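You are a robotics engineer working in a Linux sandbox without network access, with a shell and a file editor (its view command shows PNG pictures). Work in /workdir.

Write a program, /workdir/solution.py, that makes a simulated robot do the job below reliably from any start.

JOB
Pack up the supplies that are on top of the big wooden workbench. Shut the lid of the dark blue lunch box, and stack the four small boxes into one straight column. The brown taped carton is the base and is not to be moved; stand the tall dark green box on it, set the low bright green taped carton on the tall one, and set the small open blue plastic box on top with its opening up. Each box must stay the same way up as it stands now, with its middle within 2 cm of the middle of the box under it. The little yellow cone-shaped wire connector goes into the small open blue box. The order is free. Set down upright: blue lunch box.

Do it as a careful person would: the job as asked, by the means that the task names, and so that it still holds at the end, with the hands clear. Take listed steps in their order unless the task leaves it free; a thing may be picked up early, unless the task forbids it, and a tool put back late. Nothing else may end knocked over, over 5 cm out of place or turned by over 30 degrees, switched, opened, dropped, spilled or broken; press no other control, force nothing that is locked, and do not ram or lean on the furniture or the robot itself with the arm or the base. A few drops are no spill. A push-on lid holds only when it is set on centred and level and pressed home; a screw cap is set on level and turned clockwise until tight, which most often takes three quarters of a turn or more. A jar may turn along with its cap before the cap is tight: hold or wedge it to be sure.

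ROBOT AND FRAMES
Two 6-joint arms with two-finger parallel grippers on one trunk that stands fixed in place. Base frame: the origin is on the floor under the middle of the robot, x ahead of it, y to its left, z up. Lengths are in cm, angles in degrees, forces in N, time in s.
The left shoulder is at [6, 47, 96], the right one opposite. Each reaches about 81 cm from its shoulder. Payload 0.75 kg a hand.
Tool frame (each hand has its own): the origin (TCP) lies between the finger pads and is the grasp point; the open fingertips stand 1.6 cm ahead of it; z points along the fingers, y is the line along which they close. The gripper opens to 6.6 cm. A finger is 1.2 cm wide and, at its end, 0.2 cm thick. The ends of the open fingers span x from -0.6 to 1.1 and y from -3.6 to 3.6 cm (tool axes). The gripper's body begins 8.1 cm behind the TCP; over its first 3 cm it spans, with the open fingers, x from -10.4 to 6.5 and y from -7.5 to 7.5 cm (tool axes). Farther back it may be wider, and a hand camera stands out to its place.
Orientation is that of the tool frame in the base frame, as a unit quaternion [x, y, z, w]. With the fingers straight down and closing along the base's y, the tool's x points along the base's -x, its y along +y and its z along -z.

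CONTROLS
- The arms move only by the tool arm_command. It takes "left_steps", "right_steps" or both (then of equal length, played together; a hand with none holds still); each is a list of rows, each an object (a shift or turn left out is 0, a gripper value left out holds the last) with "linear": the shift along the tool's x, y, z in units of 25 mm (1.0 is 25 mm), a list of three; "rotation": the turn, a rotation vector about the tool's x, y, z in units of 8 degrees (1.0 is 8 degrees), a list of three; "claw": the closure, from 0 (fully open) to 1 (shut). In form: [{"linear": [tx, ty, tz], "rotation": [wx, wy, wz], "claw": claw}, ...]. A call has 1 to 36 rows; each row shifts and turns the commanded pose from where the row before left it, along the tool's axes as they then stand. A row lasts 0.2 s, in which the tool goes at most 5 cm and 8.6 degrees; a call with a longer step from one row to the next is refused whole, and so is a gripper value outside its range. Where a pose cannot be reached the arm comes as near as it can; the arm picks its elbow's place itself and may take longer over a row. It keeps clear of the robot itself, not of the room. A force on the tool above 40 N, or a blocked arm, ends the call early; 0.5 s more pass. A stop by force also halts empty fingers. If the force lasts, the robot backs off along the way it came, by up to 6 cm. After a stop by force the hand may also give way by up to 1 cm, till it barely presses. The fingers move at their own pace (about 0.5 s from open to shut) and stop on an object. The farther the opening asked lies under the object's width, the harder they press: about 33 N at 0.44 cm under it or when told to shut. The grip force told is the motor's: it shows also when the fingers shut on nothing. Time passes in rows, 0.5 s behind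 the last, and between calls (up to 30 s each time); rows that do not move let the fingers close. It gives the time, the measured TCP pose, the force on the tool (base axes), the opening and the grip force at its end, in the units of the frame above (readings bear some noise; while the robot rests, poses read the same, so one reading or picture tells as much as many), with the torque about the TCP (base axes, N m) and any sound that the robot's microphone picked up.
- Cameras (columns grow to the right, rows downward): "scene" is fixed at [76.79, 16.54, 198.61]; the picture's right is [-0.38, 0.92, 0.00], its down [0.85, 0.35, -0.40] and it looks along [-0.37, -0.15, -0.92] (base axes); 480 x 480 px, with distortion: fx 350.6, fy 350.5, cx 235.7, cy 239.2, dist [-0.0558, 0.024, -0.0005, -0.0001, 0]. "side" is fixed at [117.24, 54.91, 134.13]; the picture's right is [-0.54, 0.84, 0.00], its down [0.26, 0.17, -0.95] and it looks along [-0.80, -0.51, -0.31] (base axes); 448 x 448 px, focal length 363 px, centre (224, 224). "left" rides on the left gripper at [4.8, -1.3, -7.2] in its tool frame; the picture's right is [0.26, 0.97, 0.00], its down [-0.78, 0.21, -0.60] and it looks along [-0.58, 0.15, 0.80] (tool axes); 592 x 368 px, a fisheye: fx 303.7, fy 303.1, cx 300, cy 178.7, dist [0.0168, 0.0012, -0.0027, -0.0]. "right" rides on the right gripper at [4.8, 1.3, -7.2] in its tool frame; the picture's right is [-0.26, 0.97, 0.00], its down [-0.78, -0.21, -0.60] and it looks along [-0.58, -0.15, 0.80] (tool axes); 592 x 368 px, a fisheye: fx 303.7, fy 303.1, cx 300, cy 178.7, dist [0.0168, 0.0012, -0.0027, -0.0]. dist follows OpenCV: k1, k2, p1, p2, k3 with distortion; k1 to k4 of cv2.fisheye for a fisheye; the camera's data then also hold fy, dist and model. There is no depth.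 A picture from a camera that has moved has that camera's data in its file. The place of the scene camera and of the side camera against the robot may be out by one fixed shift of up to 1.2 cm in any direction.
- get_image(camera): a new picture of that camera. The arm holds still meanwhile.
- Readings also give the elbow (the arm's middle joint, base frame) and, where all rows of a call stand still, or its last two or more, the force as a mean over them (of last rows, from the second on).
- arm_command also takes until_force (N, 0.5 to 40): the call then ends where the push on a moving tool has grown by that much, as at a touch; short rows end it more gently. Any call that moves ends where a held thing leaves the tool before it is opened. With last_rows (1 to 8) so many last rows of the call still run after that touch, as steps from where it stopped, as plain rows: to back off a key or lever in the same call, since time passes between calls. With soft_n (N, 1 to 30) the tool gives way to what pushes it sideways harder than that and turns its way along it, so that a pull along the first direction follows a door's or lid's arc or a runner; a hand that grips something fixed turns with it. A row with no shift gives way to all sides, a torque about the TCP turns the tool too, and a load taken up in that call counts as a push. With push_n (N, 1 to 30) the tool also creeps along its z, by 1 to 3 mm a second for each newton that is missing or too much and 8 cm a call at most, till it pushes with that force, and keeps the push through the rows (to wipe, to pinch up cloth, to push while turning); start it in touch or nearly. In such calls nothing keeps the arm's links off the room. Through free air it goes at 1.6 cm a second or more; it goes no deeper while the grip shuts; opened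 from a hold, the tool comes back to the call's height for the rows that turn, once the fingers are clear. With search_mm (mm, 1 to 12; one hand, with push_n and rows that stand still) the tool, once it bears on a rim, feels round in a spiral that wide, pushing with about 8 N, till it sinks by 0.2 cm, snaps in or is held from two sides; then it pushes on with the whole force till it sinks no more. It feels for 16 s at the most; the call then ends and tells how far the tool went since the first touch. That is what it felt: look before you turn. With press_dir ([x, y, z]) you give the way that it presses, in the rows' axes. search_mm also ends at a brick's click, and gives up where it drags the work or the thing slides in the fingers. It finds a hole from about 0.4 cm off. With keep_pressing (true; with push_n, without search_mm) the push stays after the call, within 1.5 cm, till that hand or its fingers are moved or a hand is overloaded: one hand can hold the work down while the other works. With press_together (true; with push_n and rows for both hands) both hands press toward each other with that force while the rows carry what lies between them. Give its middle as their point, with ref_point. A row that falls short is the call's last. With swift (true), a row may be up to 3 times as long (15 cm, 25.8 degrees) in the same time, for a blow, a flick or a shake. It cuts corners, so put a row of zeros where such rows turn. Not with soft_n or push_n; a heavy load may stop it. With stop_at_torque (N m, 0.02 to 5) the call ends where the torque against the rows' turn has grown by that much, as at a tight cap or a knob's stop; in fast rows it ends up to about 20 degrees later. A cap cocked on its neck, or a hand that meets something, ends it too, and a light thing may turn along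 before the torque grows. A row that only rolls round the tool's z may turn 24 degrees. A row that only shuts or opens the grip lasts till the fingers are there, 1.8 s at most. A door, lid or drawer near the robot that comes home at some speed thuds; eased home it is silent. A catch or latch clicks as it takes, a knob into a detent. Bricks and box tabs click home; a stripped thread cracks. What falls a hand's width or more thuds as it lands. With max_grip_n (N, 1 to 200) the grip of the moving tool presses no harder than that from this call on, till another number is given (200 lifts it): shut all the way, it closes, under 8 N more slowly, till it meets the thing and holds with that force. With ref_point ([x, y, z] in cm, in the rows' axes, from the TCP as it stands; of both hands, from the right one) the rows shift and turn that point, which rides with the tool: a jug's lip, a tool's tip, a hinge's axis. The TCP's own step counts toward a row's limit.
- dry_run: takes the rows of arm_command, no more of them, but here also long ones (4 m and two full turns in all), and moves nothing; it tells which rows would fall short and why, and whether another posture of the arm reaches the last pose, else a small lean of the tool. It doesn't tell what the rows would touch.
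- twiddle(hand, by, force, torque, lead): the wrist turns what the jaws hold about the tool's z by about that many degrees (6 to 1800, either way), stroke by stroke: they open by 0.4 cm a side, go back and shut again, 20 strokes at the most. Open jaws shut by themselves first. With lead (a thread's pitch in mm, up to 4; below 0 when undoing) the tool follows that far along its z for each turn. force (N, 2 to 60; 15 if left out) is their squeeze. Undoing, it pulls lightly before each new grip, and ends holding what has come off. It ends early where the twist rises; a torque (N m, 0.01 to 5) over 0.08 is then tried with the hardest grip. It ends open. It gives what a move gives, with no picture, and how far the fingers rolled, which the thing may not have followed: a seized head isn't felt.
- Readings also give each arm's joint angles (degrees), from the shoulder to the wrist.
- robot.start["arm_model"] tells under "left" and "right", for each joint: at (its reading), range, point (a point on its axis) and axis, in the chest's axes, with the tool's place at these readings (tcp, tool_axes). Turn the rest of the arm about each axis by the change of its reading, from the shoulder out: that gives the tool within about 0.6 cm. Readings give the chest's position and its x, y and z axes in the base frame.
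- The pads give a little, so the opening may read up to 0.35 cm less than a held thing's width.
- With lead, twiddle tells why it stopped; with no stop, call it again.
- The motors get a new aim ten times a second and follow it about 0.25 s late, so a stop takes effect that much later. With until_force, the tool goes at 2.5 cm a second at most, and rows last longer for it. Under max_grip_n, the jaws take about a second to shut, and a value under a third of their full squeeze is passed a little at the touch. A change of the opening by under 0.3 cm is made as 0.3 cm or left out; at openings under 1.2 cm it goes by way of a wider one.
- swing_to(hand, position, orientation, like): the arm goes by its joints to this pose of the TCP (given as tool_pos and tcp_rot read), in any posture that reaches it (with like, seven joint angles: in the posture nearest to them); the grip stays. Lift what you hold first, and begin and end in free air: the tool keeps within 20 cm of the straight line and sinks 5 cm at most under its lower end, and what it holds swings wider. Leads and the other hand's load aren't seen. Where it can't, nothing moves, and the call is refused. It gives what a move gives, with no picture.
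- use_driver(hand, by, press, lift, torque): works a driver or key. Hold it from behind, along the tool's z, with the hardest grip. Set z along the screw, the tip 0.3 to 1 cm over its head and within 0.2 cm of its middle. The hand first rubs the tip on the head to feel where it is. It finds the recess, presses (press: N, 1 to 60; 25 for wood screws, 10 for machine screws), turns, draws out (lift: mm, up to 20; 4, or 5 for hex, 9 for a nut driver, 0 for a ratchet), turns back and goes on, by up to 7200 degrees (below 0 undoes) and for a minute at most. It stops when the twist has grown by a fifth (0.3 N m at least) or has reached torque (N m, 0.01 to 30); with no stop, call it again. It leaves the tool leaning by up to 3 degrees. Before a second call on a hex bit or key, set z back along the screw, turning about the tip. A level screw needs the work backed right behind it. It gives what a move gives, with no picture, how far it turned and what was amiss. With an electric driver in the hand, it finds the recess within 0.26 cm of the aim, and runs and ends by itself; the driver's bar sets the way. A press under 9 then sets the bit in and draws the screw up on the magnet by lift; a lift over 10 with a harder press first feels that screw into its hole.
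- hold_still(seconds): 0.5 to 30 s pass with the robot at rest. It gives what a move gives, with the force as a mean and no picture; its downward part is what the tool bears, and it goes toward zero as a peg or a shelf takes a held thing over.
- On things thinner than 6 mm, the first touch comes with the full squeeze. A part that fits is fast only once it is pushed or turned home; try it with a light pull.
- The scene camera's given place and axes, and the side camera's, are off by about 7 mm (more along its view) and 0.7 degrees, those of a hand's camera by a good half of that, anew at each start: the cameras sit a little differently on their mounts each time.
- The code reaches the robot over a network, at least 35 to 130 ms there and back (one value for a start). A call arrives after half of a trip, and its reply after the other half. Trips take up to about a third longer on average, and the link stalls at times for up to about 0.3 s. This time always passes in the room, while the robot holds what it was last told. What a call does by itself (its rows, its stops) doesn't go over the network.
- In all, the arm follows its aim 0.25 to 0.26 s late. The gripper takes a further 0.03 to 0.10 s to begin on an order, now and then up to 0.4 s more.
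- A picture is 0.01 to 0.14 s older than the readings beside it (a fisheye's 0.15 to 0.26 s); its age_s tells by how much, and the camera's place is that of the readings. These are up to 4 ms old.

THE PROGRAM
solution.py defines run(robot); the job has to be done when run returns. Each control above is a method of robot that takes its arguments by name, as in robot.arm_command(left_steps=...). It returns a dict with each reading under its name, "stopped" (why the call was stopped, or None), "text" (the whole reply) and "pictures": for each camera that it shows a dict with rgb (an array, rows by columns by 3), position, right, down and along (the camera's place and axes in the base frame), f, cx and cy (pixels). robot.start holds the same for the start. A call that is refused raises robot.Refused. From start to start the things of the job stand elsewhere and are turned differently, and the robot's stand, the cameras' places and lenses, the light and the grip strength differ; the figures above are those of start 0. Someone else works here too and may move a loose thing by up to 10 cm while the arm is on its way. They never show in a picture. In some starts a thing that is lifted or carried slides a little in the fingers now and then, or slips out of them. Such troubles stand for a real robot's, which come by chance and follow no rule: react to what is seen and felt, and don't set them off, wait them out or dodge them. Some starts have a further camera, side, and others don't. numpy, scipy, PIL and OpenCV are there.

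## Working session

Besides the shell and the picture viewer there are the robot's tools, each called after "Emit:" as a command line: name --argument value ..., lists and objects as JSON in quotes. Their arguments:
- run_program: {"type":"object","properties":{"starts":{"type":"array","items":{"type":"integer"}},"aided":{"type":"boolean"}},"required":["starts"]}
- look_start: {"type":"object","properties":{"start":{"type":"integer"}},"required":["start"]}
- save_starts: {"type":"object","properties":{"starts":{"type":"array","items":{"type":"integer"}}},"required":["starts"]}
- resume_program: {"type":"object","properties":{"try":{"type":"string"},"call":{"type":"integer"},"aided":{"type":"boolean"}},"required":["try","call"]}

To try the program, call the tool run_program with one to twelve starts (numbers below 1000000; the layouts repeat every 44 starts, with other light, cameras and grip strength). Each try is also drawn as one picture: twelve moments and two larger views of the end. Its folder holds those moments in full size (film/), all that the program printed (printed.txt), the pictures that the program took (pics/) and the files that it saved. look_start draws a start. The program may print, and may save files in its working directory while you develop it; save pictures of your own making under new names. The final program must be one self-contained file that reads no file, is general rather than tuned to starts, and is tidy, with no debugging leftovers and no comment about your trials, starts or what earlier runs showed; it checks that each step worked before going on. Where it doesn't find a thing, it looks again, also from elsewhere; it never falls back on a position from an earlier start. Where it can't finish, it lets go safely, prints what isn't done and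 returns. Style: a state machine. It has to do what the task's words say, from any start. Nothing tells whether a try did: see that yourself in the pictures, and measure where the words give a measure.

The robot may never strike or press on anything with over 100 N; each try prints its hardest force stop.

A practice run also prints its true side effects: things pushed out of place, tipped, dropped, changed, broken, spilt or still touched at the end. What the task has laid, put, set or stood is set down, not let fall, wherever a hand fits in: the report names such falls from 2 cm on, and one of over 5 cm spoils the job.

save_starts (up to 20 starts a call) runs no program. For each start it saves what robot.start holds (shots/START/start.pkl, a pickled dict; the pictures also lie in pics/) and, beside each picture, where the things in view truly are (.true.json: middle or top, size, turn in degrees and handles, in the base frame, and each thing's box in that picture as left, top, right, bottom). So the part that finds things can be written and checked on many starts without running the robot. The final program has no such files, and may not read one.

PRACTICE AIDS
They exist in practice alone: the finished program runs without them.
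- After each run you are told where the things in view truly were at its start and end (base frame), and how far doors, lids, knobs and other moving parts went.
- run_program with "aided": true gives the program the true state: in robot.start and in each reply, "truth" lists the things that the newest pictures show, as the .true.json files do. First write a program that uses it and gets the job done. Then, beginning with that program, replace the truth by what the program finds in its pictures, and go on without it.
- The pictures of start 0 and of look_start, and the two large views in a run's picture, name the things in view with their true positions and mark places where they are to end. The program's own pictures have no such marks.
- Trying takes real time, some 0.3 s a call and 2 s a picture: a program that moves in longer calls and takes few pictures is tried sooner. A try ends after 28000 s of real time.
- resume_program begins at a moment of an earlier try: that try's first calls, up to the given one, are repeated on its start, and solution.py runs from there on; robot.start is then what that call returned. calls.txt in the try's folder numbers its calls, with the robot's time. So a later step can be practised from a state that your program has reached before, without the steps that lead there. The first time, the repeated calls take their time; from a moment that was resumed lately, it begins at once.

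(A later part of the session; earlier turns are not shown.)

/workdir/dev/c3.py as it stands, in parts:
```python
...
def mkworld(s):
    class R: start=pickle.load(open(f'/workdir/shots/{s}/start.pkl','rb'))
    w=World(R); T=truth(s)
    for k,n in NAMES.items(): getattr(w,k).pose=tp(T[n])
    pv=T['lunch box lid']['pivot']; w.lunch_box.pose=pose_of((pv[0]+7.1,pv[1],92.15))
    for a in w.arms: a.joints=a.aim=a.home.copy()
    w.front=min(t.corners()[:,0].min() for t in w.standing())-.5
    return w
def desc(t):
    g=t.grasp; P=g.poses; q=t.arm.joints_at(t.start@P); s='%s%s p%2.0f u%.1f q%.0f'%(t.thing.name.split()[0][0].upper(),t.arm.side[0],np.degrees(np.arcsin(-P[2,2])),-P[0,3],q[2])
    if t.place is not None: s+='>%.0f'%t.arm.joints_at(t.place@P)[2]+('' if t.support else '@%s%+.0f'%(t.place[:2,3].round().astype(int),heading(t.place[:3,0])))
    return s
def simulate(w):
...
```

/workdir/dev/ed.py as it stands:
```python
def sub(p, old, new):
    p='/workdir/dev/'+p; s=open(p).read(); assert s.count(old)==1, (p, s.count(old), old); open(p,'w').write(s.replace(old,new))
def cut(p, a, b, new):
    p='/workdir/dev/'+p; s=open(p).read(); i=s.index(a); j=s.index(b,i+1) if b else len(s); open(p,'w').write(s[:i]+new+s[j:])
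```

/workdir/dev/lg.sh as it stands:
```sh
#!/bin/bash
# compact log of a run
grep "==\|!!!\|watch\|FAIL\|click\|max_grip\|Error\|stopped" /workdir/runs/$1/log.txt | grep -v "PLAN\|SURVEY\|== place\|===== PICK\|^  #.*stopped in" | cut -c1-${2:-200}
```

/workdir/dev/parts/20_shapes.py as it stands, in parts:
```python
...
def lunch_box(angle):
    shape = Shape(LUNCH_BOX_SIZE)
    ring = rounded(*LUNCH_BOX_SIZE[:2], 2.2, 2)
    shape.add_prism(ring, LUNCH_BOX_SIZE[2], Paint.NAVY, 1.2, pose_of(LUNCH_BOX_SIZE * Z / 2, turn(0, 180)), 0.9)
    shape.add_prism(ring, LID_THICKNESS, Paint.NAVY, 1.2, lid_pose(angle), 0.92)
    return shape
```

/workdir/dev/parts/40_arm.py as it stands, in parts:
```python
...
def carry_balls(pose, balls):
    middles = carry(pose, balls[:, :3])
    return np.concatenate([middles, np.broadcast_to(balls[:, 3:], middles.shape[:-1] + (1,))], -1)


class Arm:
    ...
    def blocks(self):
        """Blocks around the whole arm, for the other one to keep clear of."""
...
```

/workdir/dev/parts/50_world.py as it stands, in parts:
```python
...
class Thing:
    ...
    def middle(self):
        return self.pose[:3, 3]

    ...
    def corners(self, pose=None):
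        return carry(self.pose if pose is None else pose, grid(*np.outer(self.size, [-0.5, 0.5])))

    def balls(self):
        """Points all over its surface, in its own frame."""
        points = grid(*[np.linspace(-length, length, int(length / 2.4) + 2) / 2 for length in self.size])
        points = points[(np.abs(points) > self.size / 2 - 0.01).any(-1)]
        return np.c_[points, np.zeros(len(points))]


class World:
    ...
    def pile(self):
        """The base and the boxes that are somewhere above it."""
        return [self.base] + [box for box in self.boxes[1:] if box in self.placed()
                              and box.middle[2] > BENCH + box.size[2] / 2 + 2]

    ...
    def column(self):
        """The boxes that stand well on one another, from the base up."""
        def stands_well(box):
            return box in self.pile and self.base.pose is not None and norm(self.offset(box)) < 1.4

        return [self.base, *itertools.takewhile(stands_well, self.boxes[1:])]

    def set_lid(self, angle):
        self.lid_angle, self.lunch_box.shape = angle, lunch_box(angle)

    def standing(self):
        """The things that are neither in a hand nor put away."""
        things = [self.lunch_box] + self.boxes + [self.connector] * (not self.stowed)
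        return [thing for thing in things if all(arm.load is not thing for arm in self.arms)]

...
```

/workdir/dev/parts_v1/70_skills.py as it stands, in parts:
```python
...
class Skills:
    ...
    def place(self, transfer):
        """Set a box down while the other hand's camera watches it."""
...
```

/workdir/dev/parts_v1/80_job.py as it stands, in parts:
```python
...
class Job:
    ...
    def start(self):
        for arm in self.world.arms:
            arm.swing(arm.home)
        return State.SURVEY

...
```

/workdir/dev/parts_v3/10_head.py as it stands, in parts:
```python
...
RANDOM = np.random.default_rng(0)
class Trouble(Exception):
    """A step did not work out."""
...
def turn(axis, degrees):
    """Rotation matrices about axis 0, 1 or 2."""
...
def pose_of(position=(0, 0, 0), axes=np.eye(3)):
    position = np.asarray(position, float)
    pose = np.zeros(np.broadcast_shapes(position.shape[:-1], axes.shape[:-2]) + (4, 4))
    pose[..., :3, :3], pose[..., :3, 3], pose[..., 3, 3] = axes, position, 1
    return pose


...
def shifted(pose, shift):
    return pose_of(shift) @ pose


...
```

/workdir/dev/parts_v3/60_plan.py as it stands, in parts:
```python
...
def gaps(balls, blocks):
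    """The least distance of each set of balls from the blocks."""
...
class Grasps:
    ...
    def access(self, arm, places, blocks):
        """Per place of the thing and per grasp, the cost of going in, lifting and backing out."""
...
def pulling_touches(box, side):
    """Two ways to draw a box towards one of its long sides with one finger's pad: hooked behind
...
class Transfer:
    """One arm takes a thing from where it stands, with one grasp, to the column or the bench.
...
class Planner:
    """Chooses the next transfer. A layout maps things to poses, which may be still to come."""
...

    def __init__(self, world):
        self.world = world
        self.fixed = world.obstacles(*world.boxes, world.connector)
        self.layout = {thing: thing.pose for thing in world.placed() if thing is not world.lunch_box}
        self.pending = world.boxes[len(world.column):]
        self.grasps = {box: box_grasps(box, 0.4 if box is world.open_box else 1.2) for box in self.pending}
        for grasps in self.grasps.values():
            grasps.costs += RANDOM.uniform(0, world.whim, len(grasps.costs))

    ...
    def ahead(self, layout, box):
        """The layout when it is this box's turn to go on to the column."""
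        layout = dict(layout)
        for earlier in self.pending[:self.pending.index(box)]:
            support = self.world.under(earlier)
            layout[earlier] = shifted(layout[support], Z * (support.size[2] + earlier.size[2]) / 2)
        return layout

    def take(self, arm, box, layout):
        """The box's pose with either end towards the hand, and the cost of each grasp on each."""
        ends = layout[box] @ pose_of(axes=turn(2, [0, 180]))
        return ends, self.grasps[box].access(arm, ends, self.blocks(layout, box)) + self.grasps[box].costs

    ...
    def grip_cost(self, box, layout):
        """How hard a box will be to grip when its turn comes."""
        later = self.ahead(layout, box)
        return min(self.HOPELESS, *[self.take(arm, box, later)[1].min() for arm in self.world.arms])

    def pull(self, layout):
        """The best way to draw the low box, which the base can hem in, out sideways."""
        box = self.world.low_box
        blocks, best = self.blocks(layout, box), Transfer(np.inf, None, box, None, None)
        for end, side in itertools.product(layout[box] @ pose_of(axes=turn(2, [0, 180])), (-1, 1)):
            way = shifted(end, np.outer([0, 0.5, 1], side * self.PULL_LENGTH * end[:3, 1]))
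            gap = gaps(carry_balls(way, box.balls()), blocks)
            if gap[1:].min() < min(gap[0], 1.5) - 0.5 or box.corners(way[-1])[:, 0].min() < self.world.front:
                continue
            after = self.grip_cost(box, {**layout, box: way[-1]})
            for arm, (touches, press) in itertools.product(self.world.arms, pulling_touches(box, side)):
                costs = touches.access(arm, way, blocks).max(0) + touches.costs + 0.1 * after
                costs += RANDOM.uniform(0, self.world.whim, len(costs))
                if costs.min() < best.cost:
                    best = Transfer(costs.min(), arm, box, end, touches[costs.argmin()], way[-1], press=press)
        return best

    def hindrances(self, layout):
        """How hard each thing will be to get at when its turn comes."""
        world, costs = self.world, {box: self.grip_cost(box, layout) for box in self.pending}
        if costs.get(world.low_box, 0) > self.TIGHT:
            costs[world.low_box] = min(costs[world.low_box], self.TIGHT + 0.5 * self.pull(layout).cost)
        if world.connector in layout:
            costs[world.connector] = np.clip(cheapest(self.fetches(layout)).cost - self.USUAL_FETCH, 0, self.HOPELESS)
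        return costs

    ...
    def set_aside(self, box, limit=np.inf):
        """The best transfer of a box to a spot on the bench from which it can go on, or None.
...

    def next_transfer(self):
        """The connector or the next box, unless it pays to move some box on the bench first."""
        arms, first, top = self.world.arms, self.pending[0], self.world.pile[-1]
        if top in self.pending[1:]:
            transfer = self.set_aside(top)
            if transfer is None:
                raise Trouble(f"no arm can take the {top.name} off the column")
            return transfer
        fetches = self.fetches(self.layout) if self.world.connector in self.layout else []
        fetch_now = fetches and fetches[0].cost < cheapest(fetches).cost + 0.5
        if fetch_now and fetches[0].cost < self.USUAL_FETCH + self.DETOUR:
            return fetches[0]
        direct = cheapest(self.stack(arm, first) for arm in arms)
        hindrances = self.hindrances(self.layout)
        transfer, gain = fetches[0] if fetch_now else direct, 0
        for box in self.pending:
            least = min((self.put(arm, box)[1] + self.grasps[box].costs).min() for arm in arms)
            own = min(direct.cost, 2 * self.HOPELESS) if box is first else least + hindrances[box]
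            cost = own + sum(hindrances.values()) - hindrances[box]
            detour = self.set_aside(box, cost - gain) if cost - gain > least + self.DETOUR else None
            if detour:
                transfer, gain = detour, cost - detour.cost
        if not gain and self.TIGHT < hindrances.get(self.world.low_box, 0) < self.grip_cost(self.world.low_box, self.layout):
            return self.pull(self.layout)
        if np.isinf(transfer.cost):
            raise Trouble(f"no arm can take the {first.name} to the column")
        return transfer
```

```bash
cd /workdir/dev; cat parts/30_view.py
```

```text
# ------------------------------------------------------------------------------------ seeing

WOOD_TINT = np.array([0.12, -0.25])


def camera_pose(picture):
    axes = Rotation.from_matrix(np.transpose([picture[key] for key in ("right", "down", "along")]))
    return pose_of(picture["position"], axes.as_matrix())


class View:
    """One picture, with its camera and how well each pixel matches each paint."""

    def __init__(self, picture, camera=None):
        self.camera, self.pose = camera, camera_pose(picture)
        self.focal = np.array([picture["f"], picture.get("fy", picture["f"])])
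        self.centre = np.array([picture["cx"], picture["cy"]])
        self.fisheye = picture.get("model") == "fisheye"
        self.distortion = np.array(picture.get("dist", np.zeros(5)), float)
        self.rgb = np.asarray(picture["rgb"], np.float32)
        self.opponent = cv2.GaussianBlur(self.rgb, (0, 0), 0.6) @ np.float32(
            [[0.33, 2.0, 0.0], [0.34, -2.0, 1.3], [0.33, 0.0, -1.3]])
        self.matches = self.match_paints()
        self.open = np.ones(self.rgb.shape[:2], np.float32)

    def match_paints(self):
        """Colours are taken as log ratios, with the bare wood in the picture as the reference."""
        logs = np.log(cv2.GaussianBlur(self.rgb, (0, 0), 1.0 if self.fisheye else 0.6) + 4)
        red, blue, light = logs[..., 0] - logs[..., 1], logs[..., 2] - logs[..., 1], logs[..., 1]
        tint, level = WOOD_TINT, 5.0
        for reach in (0.09, 0.05, 0.04):
            wood = (np.abs(red - tint[0]) < reach) & (np.abs(blue - tint[1]) < reach + 0.02)
            wood &= light > 4.6
            if wood.mean() > 0.03:
                tint, level = np.median([red[wood], blue[wood]], axis=1), np.median(light[wood])
        red, blue, light = red + WOOD_TINT[0] - tint[0], blue + WOOD_TINT[1] - tint[1], light - level
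        grey = ramp(np.hypot(red - 0.03, blue + 0.04), 0.15, 0.09)
        match = np.zeros((len(Paint),) + red.shape, np.float32)
        match[Paint.BLUE] = (ramp(red, -0.08, -0.2) * ramp(blue, -0.02, 0.1)
                             * ramp(red + 0.8 * blue, 0.04, -0.04))
        match[Paint.NAVY] = (ramp(blue, 0.08, 0.2) * ramp(red, 0.0, -0.05)
                             * ramp(red + 0.8 * blue, -0.04, 0.04))
        match[Paint.GREEN] = ramp(red, 0.0, -0.14) * ramp(blue, -0.1, -0.18)
        match[Paint.DARK] = (ramp(light, -0.15, -0.45) * ramp(red, 0.03, -0.06) * ramp(red, -0.3, -0.2)
                             * ramp(blue, 0.12, 0.04) * ramp(blue, -0.26, -0.18))
        match[Paint.YELLOW] = ramp(blue, -0.48, -0.62) * ramp(red, 0.32, 0.24) * ramp(red, -0.05, 0.03)
        match[Paint.BROWN] = (ramp(red, 0.12, 0.18) * ramp(red, 0.36, 0.3)
                              * ramp(blue, -0.2, -0.28) * ramp(blue, -0.56, -0.46))
        match[Paint.TAPE] = np.maximum(
            ramp(blue - red * 0.5, -0.42, -0.52) * ramp(red, 0.02, 0.1) * ramp(red, 0.32, 0.26),
            0.5 * ramp(light, 0.15, 0.3))
        match[Paint.GREEN_SIDE] = np.maximum(match[Paint.GREEN], 0.7 * grey)
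        match[Paint.BROWN_SIDE] = np.maximum(match[Paint.BROWN], 0.7 * grey)
        cool = ramp(red, 0.02, -0.03) * ramp(red, -0.22, -0.15) * ramp(np.abs(blue + 0.04), 0.14, 0.08)
        match[Paint.GLOSSY_DARK] = np.max([match[Paint.DARK], 0.8 * cool * ramp(light, 0.6, -0.1), 0.55 * grey,
                                           0.55 * ramp(light, -0.3, -0.55) * ramp(blue, 0.12, 0.04)], axis=0)
        match[Paint.FINGER] = ramp(self.opponent[..., 0], 95, 70)
        return match

    def pixels(self, points):
        """Where points given in the camera's frame show."""
        k = self.distortion
        if self.fisheye:
            radius = norm(points[..., :2])[..., None] + 1e-9
            angle = np.arctan2(radius, points[..., 2:])
            square = angle * angle
            bent = angle * (1 + square * (k[0] + square * (k[1] + square * (k[2] + square * k[3]))))
            flat = points[..., :2] * np.where(angle < 1.6, bent, angle) / radius
        else:
            flat = points[..., :2] / np.maximum(points[..., 2:], 1e-3)
            square = (flat * flat).sum(-1, keepdims=True)
            skew = k[[3, 2]] * square + 2 * flat * (flat @ k[[3, 2]])[..., None]
            flat = flat * (1 + square * (k[0] + square * (k[1] + square * k[4]))) + skew
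        return flat * self.focal + self.centre

    @staticmethod
    def sample(image, pixels):
        """The image's values at rows of pixels; zero outside it."""
        pixels = np.clip(pixels, -9, 9999).astype(np.float32)
        return cv2.remap(image, pixels[..., 0], pixels[..., 1], cv2.INTER_LINEAR)

    def cover(self, shape, relative, chosen):
        """Per pose of the shape in the camera's frame: the area of its patches that matches
        their paint, and the area of them that shows at all (both in pixels)."""
        points = carry(relative, shape.points[chosen])
        normals = shape.normals[chosen] @ np.swapaxes(relative[..., :3, :3], -1, -2)
        facing = np.maximum(-(normals * points).sum(-1), 0) / norm(points) ** 3
        pixels = self.pixels(points)
        areas = facing * shape.areas[chosen] * self.focal.prod() * self.sample(self.open, pixels)
        matching = np.zeros(len(relative))
        for paint in np.unique(shape.paints[chosen]):
            mine = shape.paints[chosen] == paint
            matching += (self.sample(self.matches[paint], pixels[:, mine]) * areas[:, mine]).sum(-1)
        return matching, areas.sum(-1)


def hidden_behind(eye, points, blocks, balls):
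    """Which points are hidden from the eye by blocks (pose, size) or balls (x, y, z, radius)."""
    hidden = np.zeros(len(points), bool)
    for pose, size in blocks:
        origin = carry(inverse(pose), eye[None])
        rays = carry(inverse(pose), points) - origin + 1e-9
        ends = (np.multiply.outer([-0.5, 0.5], size)[:, None] - origin) / rays
        enter, leave = ends.min(0).max(-1), ends.max(0).min(-1)
        hidden |= (enter < leave) & (leave > 0) & (enter < 0.995)
    if len(balls):
        rays, middles = points - eye, balls[:, :3] - eye
        nearest = np.clip(rays @ middles.T / norm(rays)[:, None] ** 2, 0, 1)
        hidden |= (norm(nearest[..., None] * rays[:, None] - middles) < balls[:, 3]).any(-1)
    return hidden


class Fit:
    """The pose of a shape that best explains a view.

    Both the shape and the camera may be off from where they are thought to be. `doubt` holds the
    standard deviations of the shape's shift and turn; `camera_doubt` is the square root of the
    covariance of the camera's shift and turn about `pivot`.
    """

    def __init__(self, view, shape, guess, doubt, camera_doubt=np.zeros((6, 0)), pivot=np.zeros(3),
                 blocks=(), balls=()):
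        self.view, self.shape, self.guess, self.pivot = view, shape, guess, pivot
        self.camera_guess, self.blocks, self.balls = view.pose, blocks, balls
        self.doubt = block_diag(np.diag(doubt)[:, np.array(doubt) > 0], camera_doubt)
        self.state = np.zeros(self.doubt.shape[1])
        self.covariance = np.eye(len(self.state))
        self.area = self.fill = self.shown = self.outline = self.edges = 0.0

    def poses(self, states):
        """The shape's and the camera's poses for states counted in standard deviations."""
        values = states @ self.doubt.T
        return (twist(values[..., :6], self.guess[:3, 3]) @ self.guess,
                twist(values[..., 6:], self.pivot) @ self.camera_guess)

    def relative(self, states):
        pose, camera = self.poses(states)
        return inverse(camera) @ pose

    @property
    def pose(self):
        return self.poses(self.state)[0]

    @property
    def camera(self):
        return self.poses(self.state)[1]

    def unhidden(self, points):
        pose, camera = self.poses(self.state)
        return ~hidden_behind(camera[:3, 3], carry(pose, points), self.blocks, self.balls)

    def patches_in_sight(self, most):
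        eye = inverse(self.relative(self.state))[:3, 3]
        rays = eye - self.shape.points
        facing = (rays * self.shape.normals).sum(-1) > -0.15 * norm(rays)
        chosen = np.flatnonzero(facing & self.unhidden(self.shape.points))
        return np.sort(RANDOM.permutation(chosen)[:most])

    def search(self, rounds=12, tries=300, bar=0.5):
        """Random search for the pose whose patches cover the most colour that matches above a bar."""
        spread = np.eye(len(self.state)) * 1.3
        for step in range(rounds):
            chosen = self.patches_in_sight(400 if step < rounds - 3 else 1000)
            if len(chosen) < 10:
                break
            states = self.state + RANDOM.normal(size=(tries * (1 if step else 4), len(spread))) @ spread
            matching, area = self.view.cover(self.shape, self.relative(states), chosen)
            score = (matching - bar * area) / (area.max() + 1) - 0.001 * (states ** 2).sum(-1)
            best = states[np.argsort(score)[-tries // 10:]]
            offsets = best - self.state
            spread = np.linalg.cholesky(0.7 * offsets.T @ offsets / len(best) * (0.6 if step else 0.4)
                                        + 0.35 * spread.T @ spread).T
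            self.state = best[-tries // 20:].mean(0)
        return self.judge()

    def judge(self):
        """fill: how much of what shows has the right colour; shown: how much of the shape shows."""
        relative = self.relative(self.state)
        points = carry(relative, self.shape.points)
        facing = np.maximum(-(self.shape.normals @ relative[:3, :3].T * points).sum(-1), 0)
        whole = (facing / norm(points) ** 3 * self.shape.areas).sum() * self.view.focal.prod()
        chosen = self.patches_in_sight(None)
        self.area = self.fill = self.shown = 0.0
        if len(chosen):
            matching, area = self.view.cover(self.shape, relative[None], chosen)
            self.area, self.fill, self.shown = area[0], matching[0] / (area[0] + 1), area[0] / (whole + 1)
        return self

    def edge_samples(self):
        """Points on the edges in sight, their directions, a point on the painted side of each,
        the paint, and whether it is a crease between two faces in sight."""
        eye = inverse(self.relative(self.state))[:3, 3]
        rows = []
        for index, edge in enumerate(self.shape.edges):
            middle, along = edge.middle, edge.half / norm(edge.half)
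            ray = (eye - middle) / norm(eye - middle)
            seen = [ray @ face for face in edge.faces]
            crease = len(seen) == 2 and min(seen) > 0.04
            if max(seen) < 0.04 or (crease and edge.radius):
                continue
            if crease:
                middle = middle + edge.crease_shift
            elif edge.radius:
                aside = np.cross(along, ray) / norm(np.cross(along, ray))
                middle = middle + edge.radius * (edge.inward - aside * np.sign(aside @ edge.inward))
            count = int(np.clip(norm(edge.half) * self.view.focal[0] / norm(eye - middle) / 1.5, 3, 30))
            for point in middle + np.outer(cells(1.85, 1.85 / count), edge.half):
                rows.append((point, along, edge.inward, edge.paint, crease, index))
        if not rows:
            return None
        columns = [np.array(column) for column in zip(*rows)]
        pixels = self.view.pixels(carry(self.relative(self.state), columns[0]))
        keep = self.unhidden(columns[0]) & (self.view.sample(self.view.open, pixels[None])[0] > 0.99)
        return [column[keep] for column in columns] if keep.sum() > 8 else None

    def find_edges(self, samples, reach):
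        """Across each sample: the outward normal, where the picture's edge lies, and its weight."""
        points, along, inside, paints, creases = samples[:5]
        view, relative = self.view, self.relative(self.state)
        here, ahead, within = (view.pixels(carry(relative, points + step * 0.05))
                               for step in (0, along, inside))
        tangent = (ahead - here) / (norm(ahead - here)[:, None] + 1e-9)
        normal = tangent[:, ::-1] * [1, -1]
        normal *= np.where(((within - here) * normal).sum(-1) > 0, -1, 1)[:, None]
        offsets = np.arange(-reach, reach + 0.1, 0.5)
        line = here[:, None] + offsets[:, None] * normal[:, None]
        normals, tangents = normal[:, None], tangent[:, None]
        step = sum(view.sample(view.opponent, line + normals + side * tangents)
                   - view.sample(view.opponent, line - normals + side * tangents)
                   for side in (-1.5, 0, 1.5)) / 3
        strength = norm(step)
        painted = np.zeros_like(strength)
        for paint in np.unique(paints):
            mine = paints == paint
            inner, outer = (view.sample(view.matches[paint], (line + side * normals)[mine])
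                            for side in (-2, 2.5))
            painted[mine] = np.where(creases[mine, None], (inner + outer) / 3, inner * (1 - 0.6 * outer))
        clear = np.minimum(*(view.sample(view.open, line + side * normals) for side in (-2, 2))) > 0.99
        peak = (strength >= np.roll(strength, 1, 1)) & (strength >= np.roll(strength, -1, 1))
        worth = strength / (strength + 12) * ramp(strength, 3, 7) * (0.1 + painted) * peak * clear
        worth[:, [0, -1]] = 0
        best = np.clip((worth * np.exp(-(offsets / reach) ** 2)).argmax(1), 1, len(offsets) - 2)
        before, top, after = (strength[np.arange(len(best)), best + i] for i in (-1, 0, 1))
        fine = np.clip(0.25 * (after - before) / (2 * top - before - after + 1e-6), -0.5, 0.5)
        found = here + (offsets[best] + fine)[:, None] * normal
        return normal, found, worth[np.arange(len(best)), best]

    def polish(self, reaches=(8, 6, 4, 3, 2, 2)):
        """Gauss-Newton steps that lay the shape's edges on the picture's."""
        size = len(self.state)
        for reach in reaches:
            samples = self.edge_samples()
            if samples is None:
                self.outline = self.edges = 0.0
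                break
            normal, found, worth = self.find_edges(samples, reach)
            for _ in range(3):
                states = self.state + np.r_[np.zeros((1, size)), 0.01 * np.eye(size)]
                misses = ((self.view.pixels(carry(self.relative(states), samples[0])) - found)
                          * normal).sum(-1)
                slopes, miss = (misses[1:] - misses[0]) / 0.01, misses[0]
                weights = worth / (1 + (miss / (0.3 * reach)) ** 2) ** 2
                self.covariance = np.linalg.inv((slopes * weights) @ slopes.T + np.eye(size))
                self.state = self.state - self.covariance @ (slopes @ (weights * miss) + self.state)
            met, outer = (np.abs(miss) < 1.2) & (worth > 0.12), ~samples[4]
            self.outline, self.edges = met[outer].sum() / max(outer.sum(), 1), met.mean()
            self.marks = found, worth, miss, samples
        return self.judge()

    def sketch(self):
        """A quick fit, for things that show small."""
        return max((copy.copy(self).search(8, 120, bar).polish((3, 2, 2)) for bar in (0.5, 0.7)), key=Fit.merit)

    def solve(self):
        """The best fit from the guess, from searches, and from random steps off the best so far."""
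        best = copy.copy(self).polish((10, 10, 8, 6, 4, 3, 2, 2))
        for attempt in range(24):
            fit, reach = copy.copy(self), (8, 14, 18)[attempt % 3]
            if attempt < 6:
                fit.search(bar=(0.5, 0.85)[attempt % 2])
            else:
                fit.state = best.state * RANDOM.uniform(0.5, 1) + RANDOM.normal(size=len(fit.state)) * 0.7
            best = max(best, fit.polish((reach, reach, 8, 6, 4, 3, 2, 2)), key=Fit.merit)
            if best.edges > 0.9 - 0.01 * attempt and best.fill > 0.6:
                break
        return best

    def merit(self):
        return self.edges * (1 + self.fill) - 0.005 * self.state @ self.state
```

```bash
cd /workdir/dev; cat vis.py | head -40; ./lg.sh 023_start5 170 | head -70; grep -n "survey" ../runs/023_start5/log.txt | cut -c1-170 | head -50
```

```text
import sys,glob,pickle,json,time
exec(''.join(open(f).read() for f in sorted(glob.glob('/workdir/dev/parts/[1-8]*.py'))))
from cam import truth,tile,pose,fk
SHAPES={'screw box':plain_box((8.5,6,15),Paint.GLOSSY_DARK,.2),'wall box':plain_box((9.5,5.7,7),Paint.BLUE,.25,.27),
 'box of brads':taped_carton((9,5,4),Paint.GREEN,Paint.GREEN_SIDE,2.45,1.83),'box of cabinet screws':taped_carton((11,7,6),Paint.BROWN,Paint.BROWN_SIDE,2.42,2.75)}
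def tp(t): return pose_of(t['centre'],turn(2,t['yaw']))
def drawfit(im,f,sc=1,off=(0,0),col=(255,0,255)):
    rel=f.relative(f.state); eye=inverse(rel)[:3,3]
    for e in f.shape.edges:
        m,h=e.middle,e.half
        if max((eye-m)@a for a in e.faces)>0:
            uv=f.view.pixels(carry(rel,m+np.linspace(-1,1,9)[:,None]*h))
            if np.abs(uv).max()<3000: cv2.polylines(im,[(((uv-off+.5)*sc-.5)*8).astype(np.int32)],False,col,1,cv2.LINE_AA,3)
def crop(f,size=300,text=''):
    uv=f.view.pixels(carry(f.relative(f.state),f.shape.points)); H,W=f.view.rgb.shape[:2]; uv=np.clip(uv,0,[W,H])
    lo,hi=uv.min(0),uv.max(0); h=int((hi-lo).max()*.62+5); c=((lo+hi)/2).astype(int)
    im=cv2.copyMakeBorder(f.view.rgb.astype(np.uint8),400,400,400,400,0)[c[1]-h+400:c[1]+h+400,c[0]-h+400:c[0]+h+400]
    im=cv2.resize(im,(size,size),interpolation=cv2.INTER_CUBIC); drawfit(im,f,size/(2*h),c-h)
    cv2.putText(im,text,(3,14),0,0.45,(255,255,255),3);cv2.putText(im,text,(3,14),0,0.45,(200,0,0),1); return im
def finger_mask(view,tool,w):
    for s in(-1,1):
        P=np.array([(.2+sx*(.5+.33*d),s*(w/2+o),1.6-d) for d in np.linspace(0,7.5,16) for sx in(-1,1) for o in(.13*d,.15+min(.42*d,3))])
        uv=view.pixels(carry(inverse(view.pose)@tool,P)).reshape(-1,4,2)
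        for a,b in zip(uv[:-1],uv[1:]): cv2.fillConvexPoly(view.open,cv2.convexHull(np.r_[a,b].astype(np.int32)),0)
    view.open=cv2.erode(view.open,np.ones((15,15)))
===== ALIGN cpu 3
===== LID cpu 4
  #20 t38 r 2 [ 30.82 -51.45 121.91] q [-10 -25  85   0 100   0] F [ 7 -1  5] w 0.0 25.4 {'max_grip_n': 10}  
  #26 t61 r 6 [ 61.5  -34.07  99.39] q [15 26 70 -5 59 18] F [ 5  2 10] w 0.0 25.9   ['heard: click']
    == touched at -0.4 above goal (3.5,)
== left open blue box pitch 40 [-0.   0.   0.7] gate 9.0 (array([58.54, 45.  , 93.5 ]), -45) None
  #42 t102 l 2 [66.91 42.54 94.44] q [  5  26  89 -14  15  16] F [-2  0  4] w 5.62 12.5 {'max_grip_n': 15}  
===== SET_ASIDE cpu 17
    == touched at -3.1 above goal (7,)
== left wire connector pitch 70 [-0.02  0.01  0.85] gate 5.0 None None
    sight left wire connector FAIL err [-0.67 -0.1  -0.07 -0.48 -0.97  0.78  2.16  1.29  0.08] rel [-1.87  1.18  6.76] truth [68.3, 25.6, 91.2] yaw 39.0 tilt 0
!!!! the wire connector does not show in front of the fingers
===== RECOVER cpu 27
===== ALIGN cpu 28
== left wire connector pitch 40 [-0.5   0.    0.71] gate 5.0 None None
  #88 t229 l 2 [67.94 25.64 92.04] q [ 24  38  74 -41  26  53] F [-16   7   2] w 1.29 8.2 {'max_grip_n': 10}  
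===== STOW cpu 48
    == spilt False count 58 truth [55.1, 45.4, 91.0] yaw -67.0 tilt 97 truth [56.4, 44.6, 93.5] yaw -44.0 tilt 0
===== PULL cpu 62
== left bright green carton pitch 30 [-1.95  3.8   1.66] gate 4.8 (array([71.79, 16.16, 92.  ]), -2) None
== right tall dark green box pitch 12 [-1.12  0.    3.5 ] gate 6.8 (array([ 59.48,   7.92, 103.5 ]), 58) brown carton
  #161 t362 r 2 [ 57.52  -4.13 100.5 ] q [ 53  42  64 -86  50 104] F [-13 -13   0] w 5.81 21.8 {'max_grip_n': 25}  
===== STACK cpu 71
    watch off [-3.37 -2.7   4.08] lean 26.8 d24 el27 ERR prior [-0.04  0.3  -0.1 ] seen [-1.83 -0.07 -0.62] fused [-1.83 -0.07 -0.62] tilt 2
    watch off [ 1.81 -1.29  1.64] lean 25.2 d29 el28 ERR prior [-1.81  0.4   0.32] seen [ 0.35  0.21 -0.06] fused [ 0.35  0.21 -0.06] tilt 25
  #199 t413 r swing_to [ 59.24   4.86 107.66] q [  39   48   40 -129  -28  152] F [-7 -2 -1] w 5.81 21.7  stopped (right hand): the force on the tool passed its limit at 
!!!! the right arm stopped: stopped (right hand): the force on the tool passed its limit at 40 N (the readings are from after the stop); the commanded pose is now the mea
  #205 t418 r swing_to [ 58.05   5.65 107.41] q [  40   45   45 -129  -24  140] F [-14  -9  -3] w 5.81 21.5  stopped (right hand): the force on the tool passed its limit 
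!!!! the right arm stopped: stopped (right hand): the force on the tool passed its limit at 40 N (the readings are from after the stop); the commanded pose is now the mea
  #210 t422 r swing_to [ 57.2    6.27 107.16] q [  42   44   48 -129  -20  133] F [-9 -5 -2] w 5.81 21.6  stopped (right hand): the force on the tool passed its limit at 
!!!! the right arm stopped: stopped (right hand): the force on the tool passed its limit at 40 N (the readings are from after the stop); the commanded pose is now the mea
===== RECOVER cpu 77
  #219 t435 r swing_to [ 57.19   5.85 108.02] q [  42   44   46 -134  -23  138] F [-20 -15  -4] w 5.81 21.3  stopped (right hand): the force on the tool passed its limit 
!!!! the right arm stopped: stopped (right hand): the force on the tool passed its limit at 40 N (the readings are from after the stop); the commanded pose is now the mea
  #222 t438 r swing_to [ 57.15   5.6  107.09] q [  41   43   48 -133  -23  136] F [-21 -15  -5] w 5.81 21.3  stopped (right hand): the force on the tool passed its limit 
!!!! the right arm stopped: stopped (right hand): the force on the tool passed its limit at 40 N (the readings are from after the stop); the commanded pose is now the mea
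  #225 t442 r swing_to [ 56.54   4.43 107.13] q [  41   40   54 -129  -23  130] F [-9 -6 -3] w 5.81 20.6  stopped (right hand): the force on the tool passed its limit at 
!!!! the right arm stopped: stopped (right hand): the force on the tool passed its limit at 40 N (the readings are from after the stop); the commanded pose is now the mea
===== RECOVER cpu 78
    == touched at -3.4 above goal (7,)
===== ALIGN cpu 79
== right tall dark green box pitch 12 [-1.12  0.    3.5 ] gate 6.8 (array([ 59.48,   7.93, 103.5 ]), 50) brown carton
  #269 t536 r 2 [ 57.66  -4.17 100.79] q [ 53  42  65 -86  49 104] F [-12 -12   2] w 5.78 21.7 {'max_grip_n': 25}  
===== STACK cpu 87
    watch off [-2.7  -3.43  5.27] lean 2.4 d26 el22 ERR prior [-0.87 -0.03 -0.54] seen [-0.54 -0.14  0.5 ] fused [-0.47 -0.14  0.47] tilt 1
    watch off [ 0.09 -0.02  1.19] lean 0.7 d27 el30 ERR prior [-0.2   0.    0.45] seen [0.   0.07 0.07] fused [-0.2   0.07  0.19] tilt 1
    == touched at 0.2 above goal ()
    watch off [ 0.04 -0.19  0.16] lean 0.4 d28 el32 ERR prior [-0.27  0.06  0.19] seen [-0.04  0.12  0.07] fused [-0.18  0.12  0.16] tilt 0
    watch off [ 0.03 -0.19  0.12] lean 0.3 d28 el32 ERR prior [-0.1   0.18  0.  ] seen [-0.23  0.18  0.19] fused [-0.12  0.18  0.12] tilt 0
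!!!! no arm can take the bright green carton to the column
===== RECOVER cpu 101
===== ALIGN cpu 102
!!!! no arm can take the bright green carton to the column
===== RECOVER cpu 106
===== ALIGN cpu 106
!!!! no arm can take the bright green carton to the column
===== RECOVER cpu 111
===== ALIGN cpu 111
!!!! no arm can take the bright green carton to the column
===== RECOVER cpu 115
===== ALIGN cpu 116
!!!! no arm can take the bright green carton to the column
===== RECOVER cpu 119
===== ALIGN cpu 120
!!!! no arm can take the bright green carton to the column
===== RECOVER cpu 125
===== ALIGN cpu 125
!!!! no arm can take the bright green carton to the column
===== RECOVER cpu 129
===== ALIGN cpu 129
15:    survey lunch box (array([ 60.52, -33.92,  92.15]), 0) truth [59.0, -34.0, 92.1] yaw 90.0 tilt 0
16:    survey brown carton (array([59.48,  7.92, 93.  ]), 110) truth [57.4, 7.9, 93.0] yaw 112.0 tilt 0
17:    survey tall dark green box (array([60.4 , -3.65, 97.5 ]), -2) truth [58.5, -3.6, 97.5] yaw 0.0 tilt 0
18:    survey bright green carton (array([71.61,  9.66, 92.  ]), -2) truth [69.3, 9.7, 92.0] yaw 0.0 tilt 0
19:    survey open blue box (array([68.97, 42.84, 93.5 ]), -3) truth [66.7, 42.8, 93.5] yaw 0.0 tilt 0
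20:    survey wire connector (array([61.12, 26.34, 91.2 ]), 60) truth [58.8, 26.2, 91.2] yaw 49.0 tilt 0
47:    survey lunch box (array([ 60.52, -33.92,  92.15]), 0) truth [59.0, -34.0, 92.1] yaw 90.0 tilt 0
65:    survey lunch box (array([ 60.52, -33.92,  92.15]), 0) truth [59.1, -34.0, 92.2] yaw 90.0 tilt 0
66:    survey brown carton (array([59.48,  7.92, 93.  ]), 110) truth [57.4, 7.9, 93.0] yaw 112.0 tilt 0
67:    survey tall dark green box (array([60.4 , -3.65, 97.5 ]), -2) truth [58.5, -3.6, 97.5] yaw 0.0 tilt 0
68:    survey bright green carton (array([71.61,  9.66, 92.  ]), -2) truth [69.3, 9.7, 92.0] yaw 0.0 tilt 0
69:    survey open blue box (array([68.97, 42.84, 93.5 ]), -3) truth [66.7, 42.8, 93.5] yaw 0.0 tilt 0
70:    survey wire connector (array([61.12, 26.34, 91.2 ]), 60) truth [58.8, 26.2, 91.2] yaw 49.0 tilt 0
124:    survey lunch box (array([ 60.52, -33.92,  92.15]), 0) truth [59.1, -34.0, 92.2] yaw 90.0 tilt 0
125:    survey brown carton (array([59.48,  7.92, 93.  ]), 110) truth [57.4, 7.9, 93.0] yaw 112.0 tilt 0
126:    survey tall dark green box (array([60.4 , -3.65, 97.5 ]), -2) truth [58.5, -3.6, 97.5] yaw 0.0 tilt 0
127:    survey bright green carton (array([71.61,  9.66, 92.  ]), -2) truth [69.3, 9.7, 92.0] yaw 0.0 tilt 0
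128:    survey open blue box (array([58.87, 45.11, 93.5 ]), -45) truth [56.4, 44.6, 93.5] yaw -44.0 tilt 0
129:    survey wire connector (array([61.12, 26.34, 91.2 ]), 60) truth [58.8, 26.2, 91.2] yaw 49.0 tilt 0
168:    survey lunch box (array([ 60.52, -33.92,  92.15]), 0) truth [59.1, -34.0, 92.2] yaw 90.0 tilt 0
169:    survey brown carton (array([59.48,  7.92, 93.  ]), 110) truth [57.4, 7.9, 93.0] yaw 112.0 tilt 0
170:    survey tall dark green box (array([60.4 , -3.65, 97.5 ]), -2) truth [58.5, -3.6, 97.5] yaw 0.0 tilt 0
171:    survey bright green carton (array([71.61,  9.66, 92.  ]), -2) truth [69.3, 9.7, 92.0] yaw 0.0 tilt 0
172:    survey open blue box (array([58.87, 45.11, 93.5 ]), -45) truth [56.4, 44.6, 93.5] yaw -44.0 tilt 0
173:    survey wire connector (array([70.72, 25.68, 91.2 ]), -2) truth [68.3, 25.6, 91.2] yaw 39.0 tilt 0
290:    survey lunch box (array([ 60.52, -33.92,  92.15]), 0) truth [59.1, -34.0, 92.2] yaw 90.0 tilt 0
291:    survey brown carton (array([59.48,  7.92, 93.  ]), 110) truth [57.4, 7.9, 93.0] yaw 112.0 tilt 0
292:    survey tall dark green box (array([60.4 , -3.65, 97.5 ]), -2) truth [58.5, -3.6, 97.5] yaw 0.0 tilt 0
293:    survey bright green carton (array([71.61,  9.66, 92.  ]), -2) truth [69.3, 9.7, 92.0] yaw 0.0 tilt 0
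294:    survey open blue box (array([58.86, 45.09, 93.5 ]), -45) truth [56.4, 44.6, 93.5] yaw -44.0 tilt 0
336:    survey bright green carton (array([70.53, 13.83, 92.  ]), -30) truth [68.2, 14.0, 92.0] yaw -31.0 tilt 0
340:    survey lunch box (array([ 60.52, -33.92,  92.15]), 0) truth [59.1, -34.0, 92.2] yaw 90.0 tilt 0
341:    survey brown carton (array([59.48,  7.92, 93.  ]), 110) truth [57.4, 7.9, 93.0] yaw 112.0 tilt 0
342:    survey tall dark green box (array([60.4 , -3.65, 97.5 ]), -2) truth [58.5, -3.6, 97.5] yaw 0.0 tilt 0
343:    survey bright green carton (array([70.53, 13.83, 92.  ]), -30) truth [68.2, 14.0, 92.0] yaw -31.0 tilt 0
344:    survey open blue box (array([58.86, 45.09, 93.5 ]), -45) truth [56.4, 44.6, 93.5] yaw -44.0 tilt 0
503:    survey lunch box (array([ 60.52, -33.92,  92.15]), 0) truth [59.1, -34.0, 92.2] yaw 90.0 tilt 0
504:    survey brown carton (array([59.48,  7.93, 93.  ]), 110) truth [57.4, 7.9, 93.0] yaw 112.0 tilt 0
505:    survey tall dark green box (array([60.4 , -3.65, 97.5 ]), -2) truth [58.5, -3.7, 97.5] yaw 1.0 tilt 0
506:    survey bright green carton (array([70.53, 13.83, 92.  ]), -30) truth [68.2, 14.0, 92.0] yaw -31.0 tilt 0
507:    survey open blue box (array([58.86, 45.09, 93.5 ]), -45) truth [56.4, 44.6, 93.5] yaw -44.0 tilt 0
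641:    survey lunch box (array([ 60.52, -33.92,  92.15]), 0) truth [59.1, -34.0, 92.2] yaw 90.0 tilt 0
642:    survey brown carton (array([59.48,  7.92, 93.  ]), 111) truth [57.4, 7.9, 93.0] yaw 112.0 tilt 0
643:    survey tall dark green box (array([ 59.52,   7.74, 103.5 ]), 51) truth [57.4, 7.5, 103.5] yaw 51.0 tilt 0
644:    survey bright green carton (array([70.53, 13.83, 92.  ]), -30) truth [68.2, 14.0, 92.0] yaw -31.0 tilt 0
645:    survey open blue box (array([58.85, 45.09, 93.5 ]), -45) truth [56.4, 44.6, 93.5] yaw -44.0 tilt 0
652:    survey lunch box (array([ 60.52, -33.92,  92.15]), 0) truth [59.1, -34.0, 92.2] yaw 90.0 tilt 0
653:    survey brown carton (array([59.48,  7.92, 93.  ]), 111) truth [57.4, 7.9, 93.0] yaw 112.0 tilt 0
654:    survey tall dark green box (array([ 59.52,   7.74, 103.5 ]), 51) truth [57.4, 7.5, 103.5] yaw 51.0 tilt 0
655:    survey bright green carton (array([70.53, 13.83, 92.  ]), -30) truth [68.2, 14.0, 92.0] yaw -31.0 tilt 0
```

```bash
cd /workdir/dev; cat > c9.py <<'E'
from c3 import *
w=mkworld(5); w.set_lid(0); w.stowed=True
def P(x,y,z,yaw): return pose_of((x,y,z),turn(2,yaw))
w.lunch_box.pose=P(60.52,-33.92,92.15,0); w.base.pose=P(59.48,7.92,93,111); w.tall_box.pose=P(60.4,-3.65,97.5,-2); w.low_box.pose=P(70.53,13.83,92,-30); w.open_box.pose=P(58.86,45.09,93.5,-45)
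w.front+=2
for a in w.arms: a.error[6:]=[2.1,.3,0]
p=Planner(w)
print('hind',{k.name:v for k,v in p.hindrances(p.layout).items()})
print('grip',p.grip_cost(w.low_box,p.layout),'now',[p.take(a,w.low_box,p.layout)[1].min() for a in w.arms], 'later',[p.take(a,w.low_box,p.ahead(p.layout,w.low_box))[1].min() for a in w.arms])
t=p.pull(p.layout); print('pull',t.cost)
t=p.set_aside(w.low_box); print('aside',t and (t.cost,desc(t)))
print(simulate(w))
E
python3 c9.py; grep -n "err \[" ../runs/023_start5/log.txt | tail -12 | cut -c1-150
```

```text
hind {'tall dark green box': np.float64(0.029085166246542355), 'bright green carton': 20.0, 'open blue box': np.float64(0.0)}
grip 20.0 now [np.float64(inf), np.float64(inf)] later [np.float64(inf), np.float64(inf)]
pull inf
aside None
Tr p12 u1.1 q62>54 c1.2 | !!! no arm can take the bright green carton to the column
810:    sight left open blue box OK err [ 0.02 -0.03 -0.26 -0.22 -0.43 -0.28  1.88  0.6   0.38] rel [-16.93  -3.97  21.81] truth [56.4, 44.6, 93.5] ya
818:    sight right tall dark green box OK err [ 0.    0.06  0.09 -1.76 -0.89 -1.89  0.44 -0.49 -0.36] rel [-30.26   1.5   17.47] truth [57.4, 7.5, 10
839:    sight left open blue box OK err [ 0.04  0.03 -0.14  0.14 -0.26 -0.09  1.95  0.2   0.2 ] rel [ -9.68 -13.53  21.26] truth [56.4, 44.6, 93.5] ya
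847:    sight right tall dark green box OK err [ 0.58 -0.04  0.17 -0.4  -0.91 -3.51 -5.66 -0.42  0.2 ] rel [-27.47  17.84   6.67] truth [57.4, 7.5, 10
868:    sight left open blue box OK err [ 0.04  0.01 -0.14  0.24 -0.41 -0.27  1.84  0.19  0.15] rel [ -9.51 -14.4   20.5 ] truth [56.4, 44.6, 93.5] ya
880:    sight right tall dark green box OK err [-0.03  0.1   0.08 -2.51 -0.11 -1.25  0.65  0.56 -0.09] rel [-22.11   6.84  13.32] truth [57.4, 7.5, 10
905:    sight left open blue box OK err [ 0.03 -0.01 -0.21  0.26 -0.42 -0.26  1.81  0.19  0.27] rel [-12.91 -11.76  20.41] truth [56.4, 44.6, 93.5] ya
916:    sight right tall dark green box OK err [-0.    0.08  0.05 -1.9  -1.   -1.6   0.46 -0.2  -0.32] rel [-23.83   1.57  12.95] truth [57.4, 7.5, 10
939:    sight left open blue box OK err [ 0.01 -0.03 -0.2   0.23 -0.66  0.08  1.73  0.23  0.22] rel [-10.95  -9.91  23.16] truth [56.4, 44.6, 93.5] ya
947:    sight right tall dark green box OK err [-0.02  0.09  0.07 -2.07 -1.01 -1.46  0.39 -0.18 -0.35] rel [-23.61   0.85  14.  ] truth [57.4, 7.5, 10
968:    sight left open blue box OK err [ 0.02 -0.03 -0.24 -0.08 -0.67 -0.17  1.69  0.36  0.26] rel [-15.36  -7.77  21.54] truth [56.4, 44.6, 93.5] ya
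976:    sight right tall dark green box OK err [-0.03  0.03 -0.02 -2.62  0.12 -0.89  0.78  0.91  0.11] rel [-22.85  -3.47  14.26] truth [57.4, 7.5, 10
```

```bash
cd /workdir/dev; cat > c10.py <<'E'
from c3 import *
def disturb(w,thing,rng):
    for k in range(200):
        a=rng.uniform(0,6.283); d=rng.uniform(6,10); P=shifted(thing.pose,d*np.array([np.cos(a),np.sin(a),0]))@pose_of(axes=turn(2,rng.uniform(-15,15)))
        c=thing.corners(P)
        if c[:,0].min()>w.front and c[:,0].max()<74+w.dx and gaps(carry_balls(P,thing.balls()),w.blocks(thing))>1: thing.pose=P; return True
def sim(s,seed,victim):
    rng=np.random.default_rng(seed*100+s); w=mkworld(s); w.set_lid(0); off=np.r_[rng.normal(size=2)*1.3,0]; w.dx=off[0]; w.front+=off[0]
    for t in w.standing(): t.pose=shifted(t.pose,off)
    for a in w.arms: a.error[6:]=off+np.r_[rng.normal(size=2)*.5,0]
    victim=getattr(w,victim) if victim!='-' else None; out=[]; n=0
    try:
        for k in range(14):
            if len(w.column)==4: break
            p=Planner(w); t=p.next_transfer()
            if t.thing is victim:
                victim=None
                if disturb(w,t.thing,rng): out.append('MOVED %s'%t.thing.middle[:2].round()); w.whim+=.6; continue
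            if t.thing is w.connector: out.append(desc(t)[:6]+' c%.1f'%t.cost); w.stowed=True; w.whim=0
            elif t.press is not None:
                out.append('PULL press%.1f c%.1f'%(t.press,t.cost)); d=(t.place-t.start)[:3,3]; tip=(t.start@t.grasp.poses)[:3,3]
                P=shifted(t.start,d*rng.uniform(.55,.9))@pose_of(axes=turn(2,-rng.uniform(5,35)*np.sign(d@t.start[:3,1])))
                while gaps(carry_balls(P,t.thing.balls()),w.blocks(t.thing))<0: P=shifted(P,d*.05)
                t.thing.pose=P
            else:
                out.append(desc(t)[:2]+(' c%.1f'%t.cost if t.support else '@%s'%t.place[:2,3].round())); t.thing.pose=t.place
                if t.support: w.whim=0
        else: out.append('!!! LOOP')
    except Trouble as e: out.append('!!! '+str(e))
    if not w.stowed: out.append('!!! NOT STOWED')
    return ' | '.join(out)
if __name__=='__main__':
  for s in (range(*map(int,sys.argv[1].split(':'))) if ':' in sys.argv[1] else map(int,sys.argv[1].split(','))):
    for v in sys.argv[3].split(','):
        t0=time.time(); print('%2d'%s,v[:3],sim(s,int(sys.argv[2]),v),'%.0fs'%(time.time()-t0),flush=True)
E
(OMP_NUM_THREADS=1 python3 c10.py 0:22 1 low_box,connector > p0.txt 2>&1 &) ; OMP_NUM_THREADS=1 timeout 560 python3 c10.py 22:44 1 low_box,connector > p1.txt 2>&1; cat p0.txt p1.txt | wc -l;  cat p0.txt p1.txt | grep '!!!\|PULL'
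```

```text
88
 0 low Wl p70 c4.8 | Tr c0.1 | MOVED [67.  4.] | PULL press2.8 c4.4 | Bl@[46.  9.] | Br c4.1 | Ol@[51.  3.] | Or c1.4 16s
 2 low Wl p70 c6.8 | Tr c0.4 | MOVED [69. 14.] | PULL press0.0 c3.9 | Bl@[62. 27.] | Bl c1.9 | Ol c0.2 25s
 4 low Wl p40 c10.0 | Tr c0.1 | MOVED [61.  1.] | PULL press0.0 c1.9 | Bl@[52.  6.] | Br c1.5 | Ol@[52.  6.] | Or c0.0 27s
 5 low MOVED [67. 19.] | Ol@[57. 39.] | Wl p80 c4.2 | PULL press0.0 c1.1 | Tr c1.1 | Bl c2.8 | Ol c0.3 39s
 5 con PULL press2.8 c6.4 | Bl@[57. 36.] | MOVED [53. 23.] | Wl p90 c6.7 | Tr c1.1 | Bl c1.8 | Ol c0.3 25s
26 low Wl p80 c4.1 | Tr c0.6 | MOVED [67.  9.] | PULL press0.0 c5.2 | Bl@[65. 45.] | Bl c5.7 | Ol c2.1 9s
28 low Wl p90 c3.6 | MOVED [66.  4.] | PULL press2.8 c6.0 | Tr c0.3 | Bl c2.4 | Ol c0.4 36s
36 low Wl p90 c4.5 | MOVED [67.  6.] | PULL press0.0 c2.3 | Tr c0.4 | Bl c3.2 | Ol c0.8 26s
36 con MOVED [63. 28.] | Wl p40 c5.6 | PULL press0.0 c2.4 | Tr c0.3 | Bl c2.6 | Ol c0.8 13s
39 low Wl p70 c4.3 | Tr c0.0 | MOVED [66. -0.] | PULL press2.8 c4.5 | Bl@[49.  3.] | Br c1.4 | Ol@[51.  3.] | Or c0.1 26s
41 low Tr@[56.  3.] | Ol@[56. 42.] | Wl p40 c5.0 | MOVED [68. 11.] | Tl c0.6 | !!! no arm can take the bright green carton to the column 45s
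41 con Tr@[56.  3.] | Ol@[56. 42.] | MOVED [64. 38.] | Wl p40 c5.5 | PULL press0.0 c5.3 | Bl@[66. 30.] | Tl c0.5 | Bl c3.8 | Ol c0.0 40s
```

```bash
cd /workdir/dev; cat ed.py; python3 - <<'E'
from ed import *
p='parts/60_plan.py'
cut(p,'    def pull(self, layout):','    def hindrances(self, layout):','''    def pull(self, layout):
        """The best way to draw the low box, which the base can hem in, out sideways."""
        box = self.world.low_box
        blocks, best = self.blocks(layout, box), Transfer(np.inf, None, box, None, None)
        for slant, end, side in itertools.product((0, -45, 45), layout[box] @ pose_of(axes=turn(2, [0, 180])), (-1, 1)):
            if slant and best.cost < self.TIGHT:
                break
            way = shifted(end, np.outer([0, 0.5, 1], side * self.PULL_LENGTH * turn(2, slant) @ end[:3, 1]))
            gap = gaps(carry_balls(way, box.balls()), blocks)
            if gap[1:].min() < min(gap[0], 1.5) - 0.5 or box.corners(way[-1])[:, 0].min() < self.world.front:
                continue
            after = self.grip_cost(box, {**layout, box: way[-1]})
            for arm, (touches, press) in itertools.product(self.world.arms, pulling_touches(box, side)):
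                costs = touches.access(arm, way, blocks).max(0) + touches.costs + 0.1 * after
                costs += RANDOM.uniform(0, self.world.whim, len(costs))
                if costs.min() < best.cost:
                    best = Transfer(costs.min(), arm, box, end, touches[costs.argmin()], way[-1], press=press)
        return best

''')
sub(p,'''    def __init__(self, world):
        self.world = world
        self.fixed''','''    def __init__(self, world, unstacking=False):
        self.world = world
        self.fixed''')
sub(p,'self.pending = world.boxes[len(world.column):]','self.pending = [box for box in world.boxes if box not in world.column or unstacking and box is world.pile[-1]]')
sub(p,'''        if top in self.pending[1:]:
            transfer = self.set_aside(top)
            if transfer is None:
                raise Trouble(f"no arm can take the {top.name} off the column")
            return transfer
''','''        if top in self.pending[1:]:
            return self.clear_top()
''')
sub(p,'''        if np.isinf(transfer.cost):
            raise Trouble(f"no arm can take the {first.name} to the column")
        return transfer
''','''        if np.isfinite(transfer.cost):
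            return transfer
        if top is self.world.base or not self.hems_in(top, first):
            raise Trouble(f"no arm can take the {first.name} to the column")
        return self.clear_top()
''')
sub(p,'''    def next_transfer(self):''','''    def hems_in(self, top, box):
        """Whether a box that cannot be got at could be if the top box were off the column."""
        layout = {thing: pose for thing, pose in self.layout.items() if thing is not top}
        return any(np.isfinite(self.take(arm, box, layout)[1].min()) for arm in self.world.arms)

    def clear_top(self):
        top = self.world.pile[-1]
        transfer = Planner(self.world, unstacking=True).set_aside(top)
        if transfer is None:
            raise Trouble(f"no arm can take the {top.name} off the column")
        return transfer

    def next_transfer(self):''')
E
python3 c9.py; python3 c10.py 41 1 low_box
```

```text
def sub(p, old, new):
    p='/workdir/dev/'+p; s=open(p).read(); assert s.count(old)==1, (p, s.count(old), old); open(p,'w').write(s.replace(old,new))
def cut(p, a, b, new):
    p='/workdir/dev/'+p; s=open(p).read(); i=s.index(a); j=s.index(b,i+1) if b else len(s); open(p,'w').write(s[:i]+new+s[j:])
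hind {'tall dark green box': np.float64(0.029085166246542355), 'bright green carton': np.float64(10.025774083763745), 'open blue box': np.float64(0.0)}
grip 20.0 now [np.float64(inf), np.float64(inf)] later [np.float64(inf), np.float64(inf)]
pull 2.0515481675274905
aside None
PULL press0.0 yaw-30 c2.1 Bl p40 u3.3 q56>70@[69 20]-30 | Tr p12 u1.1 q62>54 c1.2 | Bl p32 u0.0 q58>58 c1.8 | Ol p24 u1.3 q111>61 c0.2
41 low Tr@[56.  3.] | Ol@[56. 42.] | Wl p40 c5.0 | MOVED [68. 11.] | Tl c0.7 | !!! no arm can take the bright green carton to the column 53s
```

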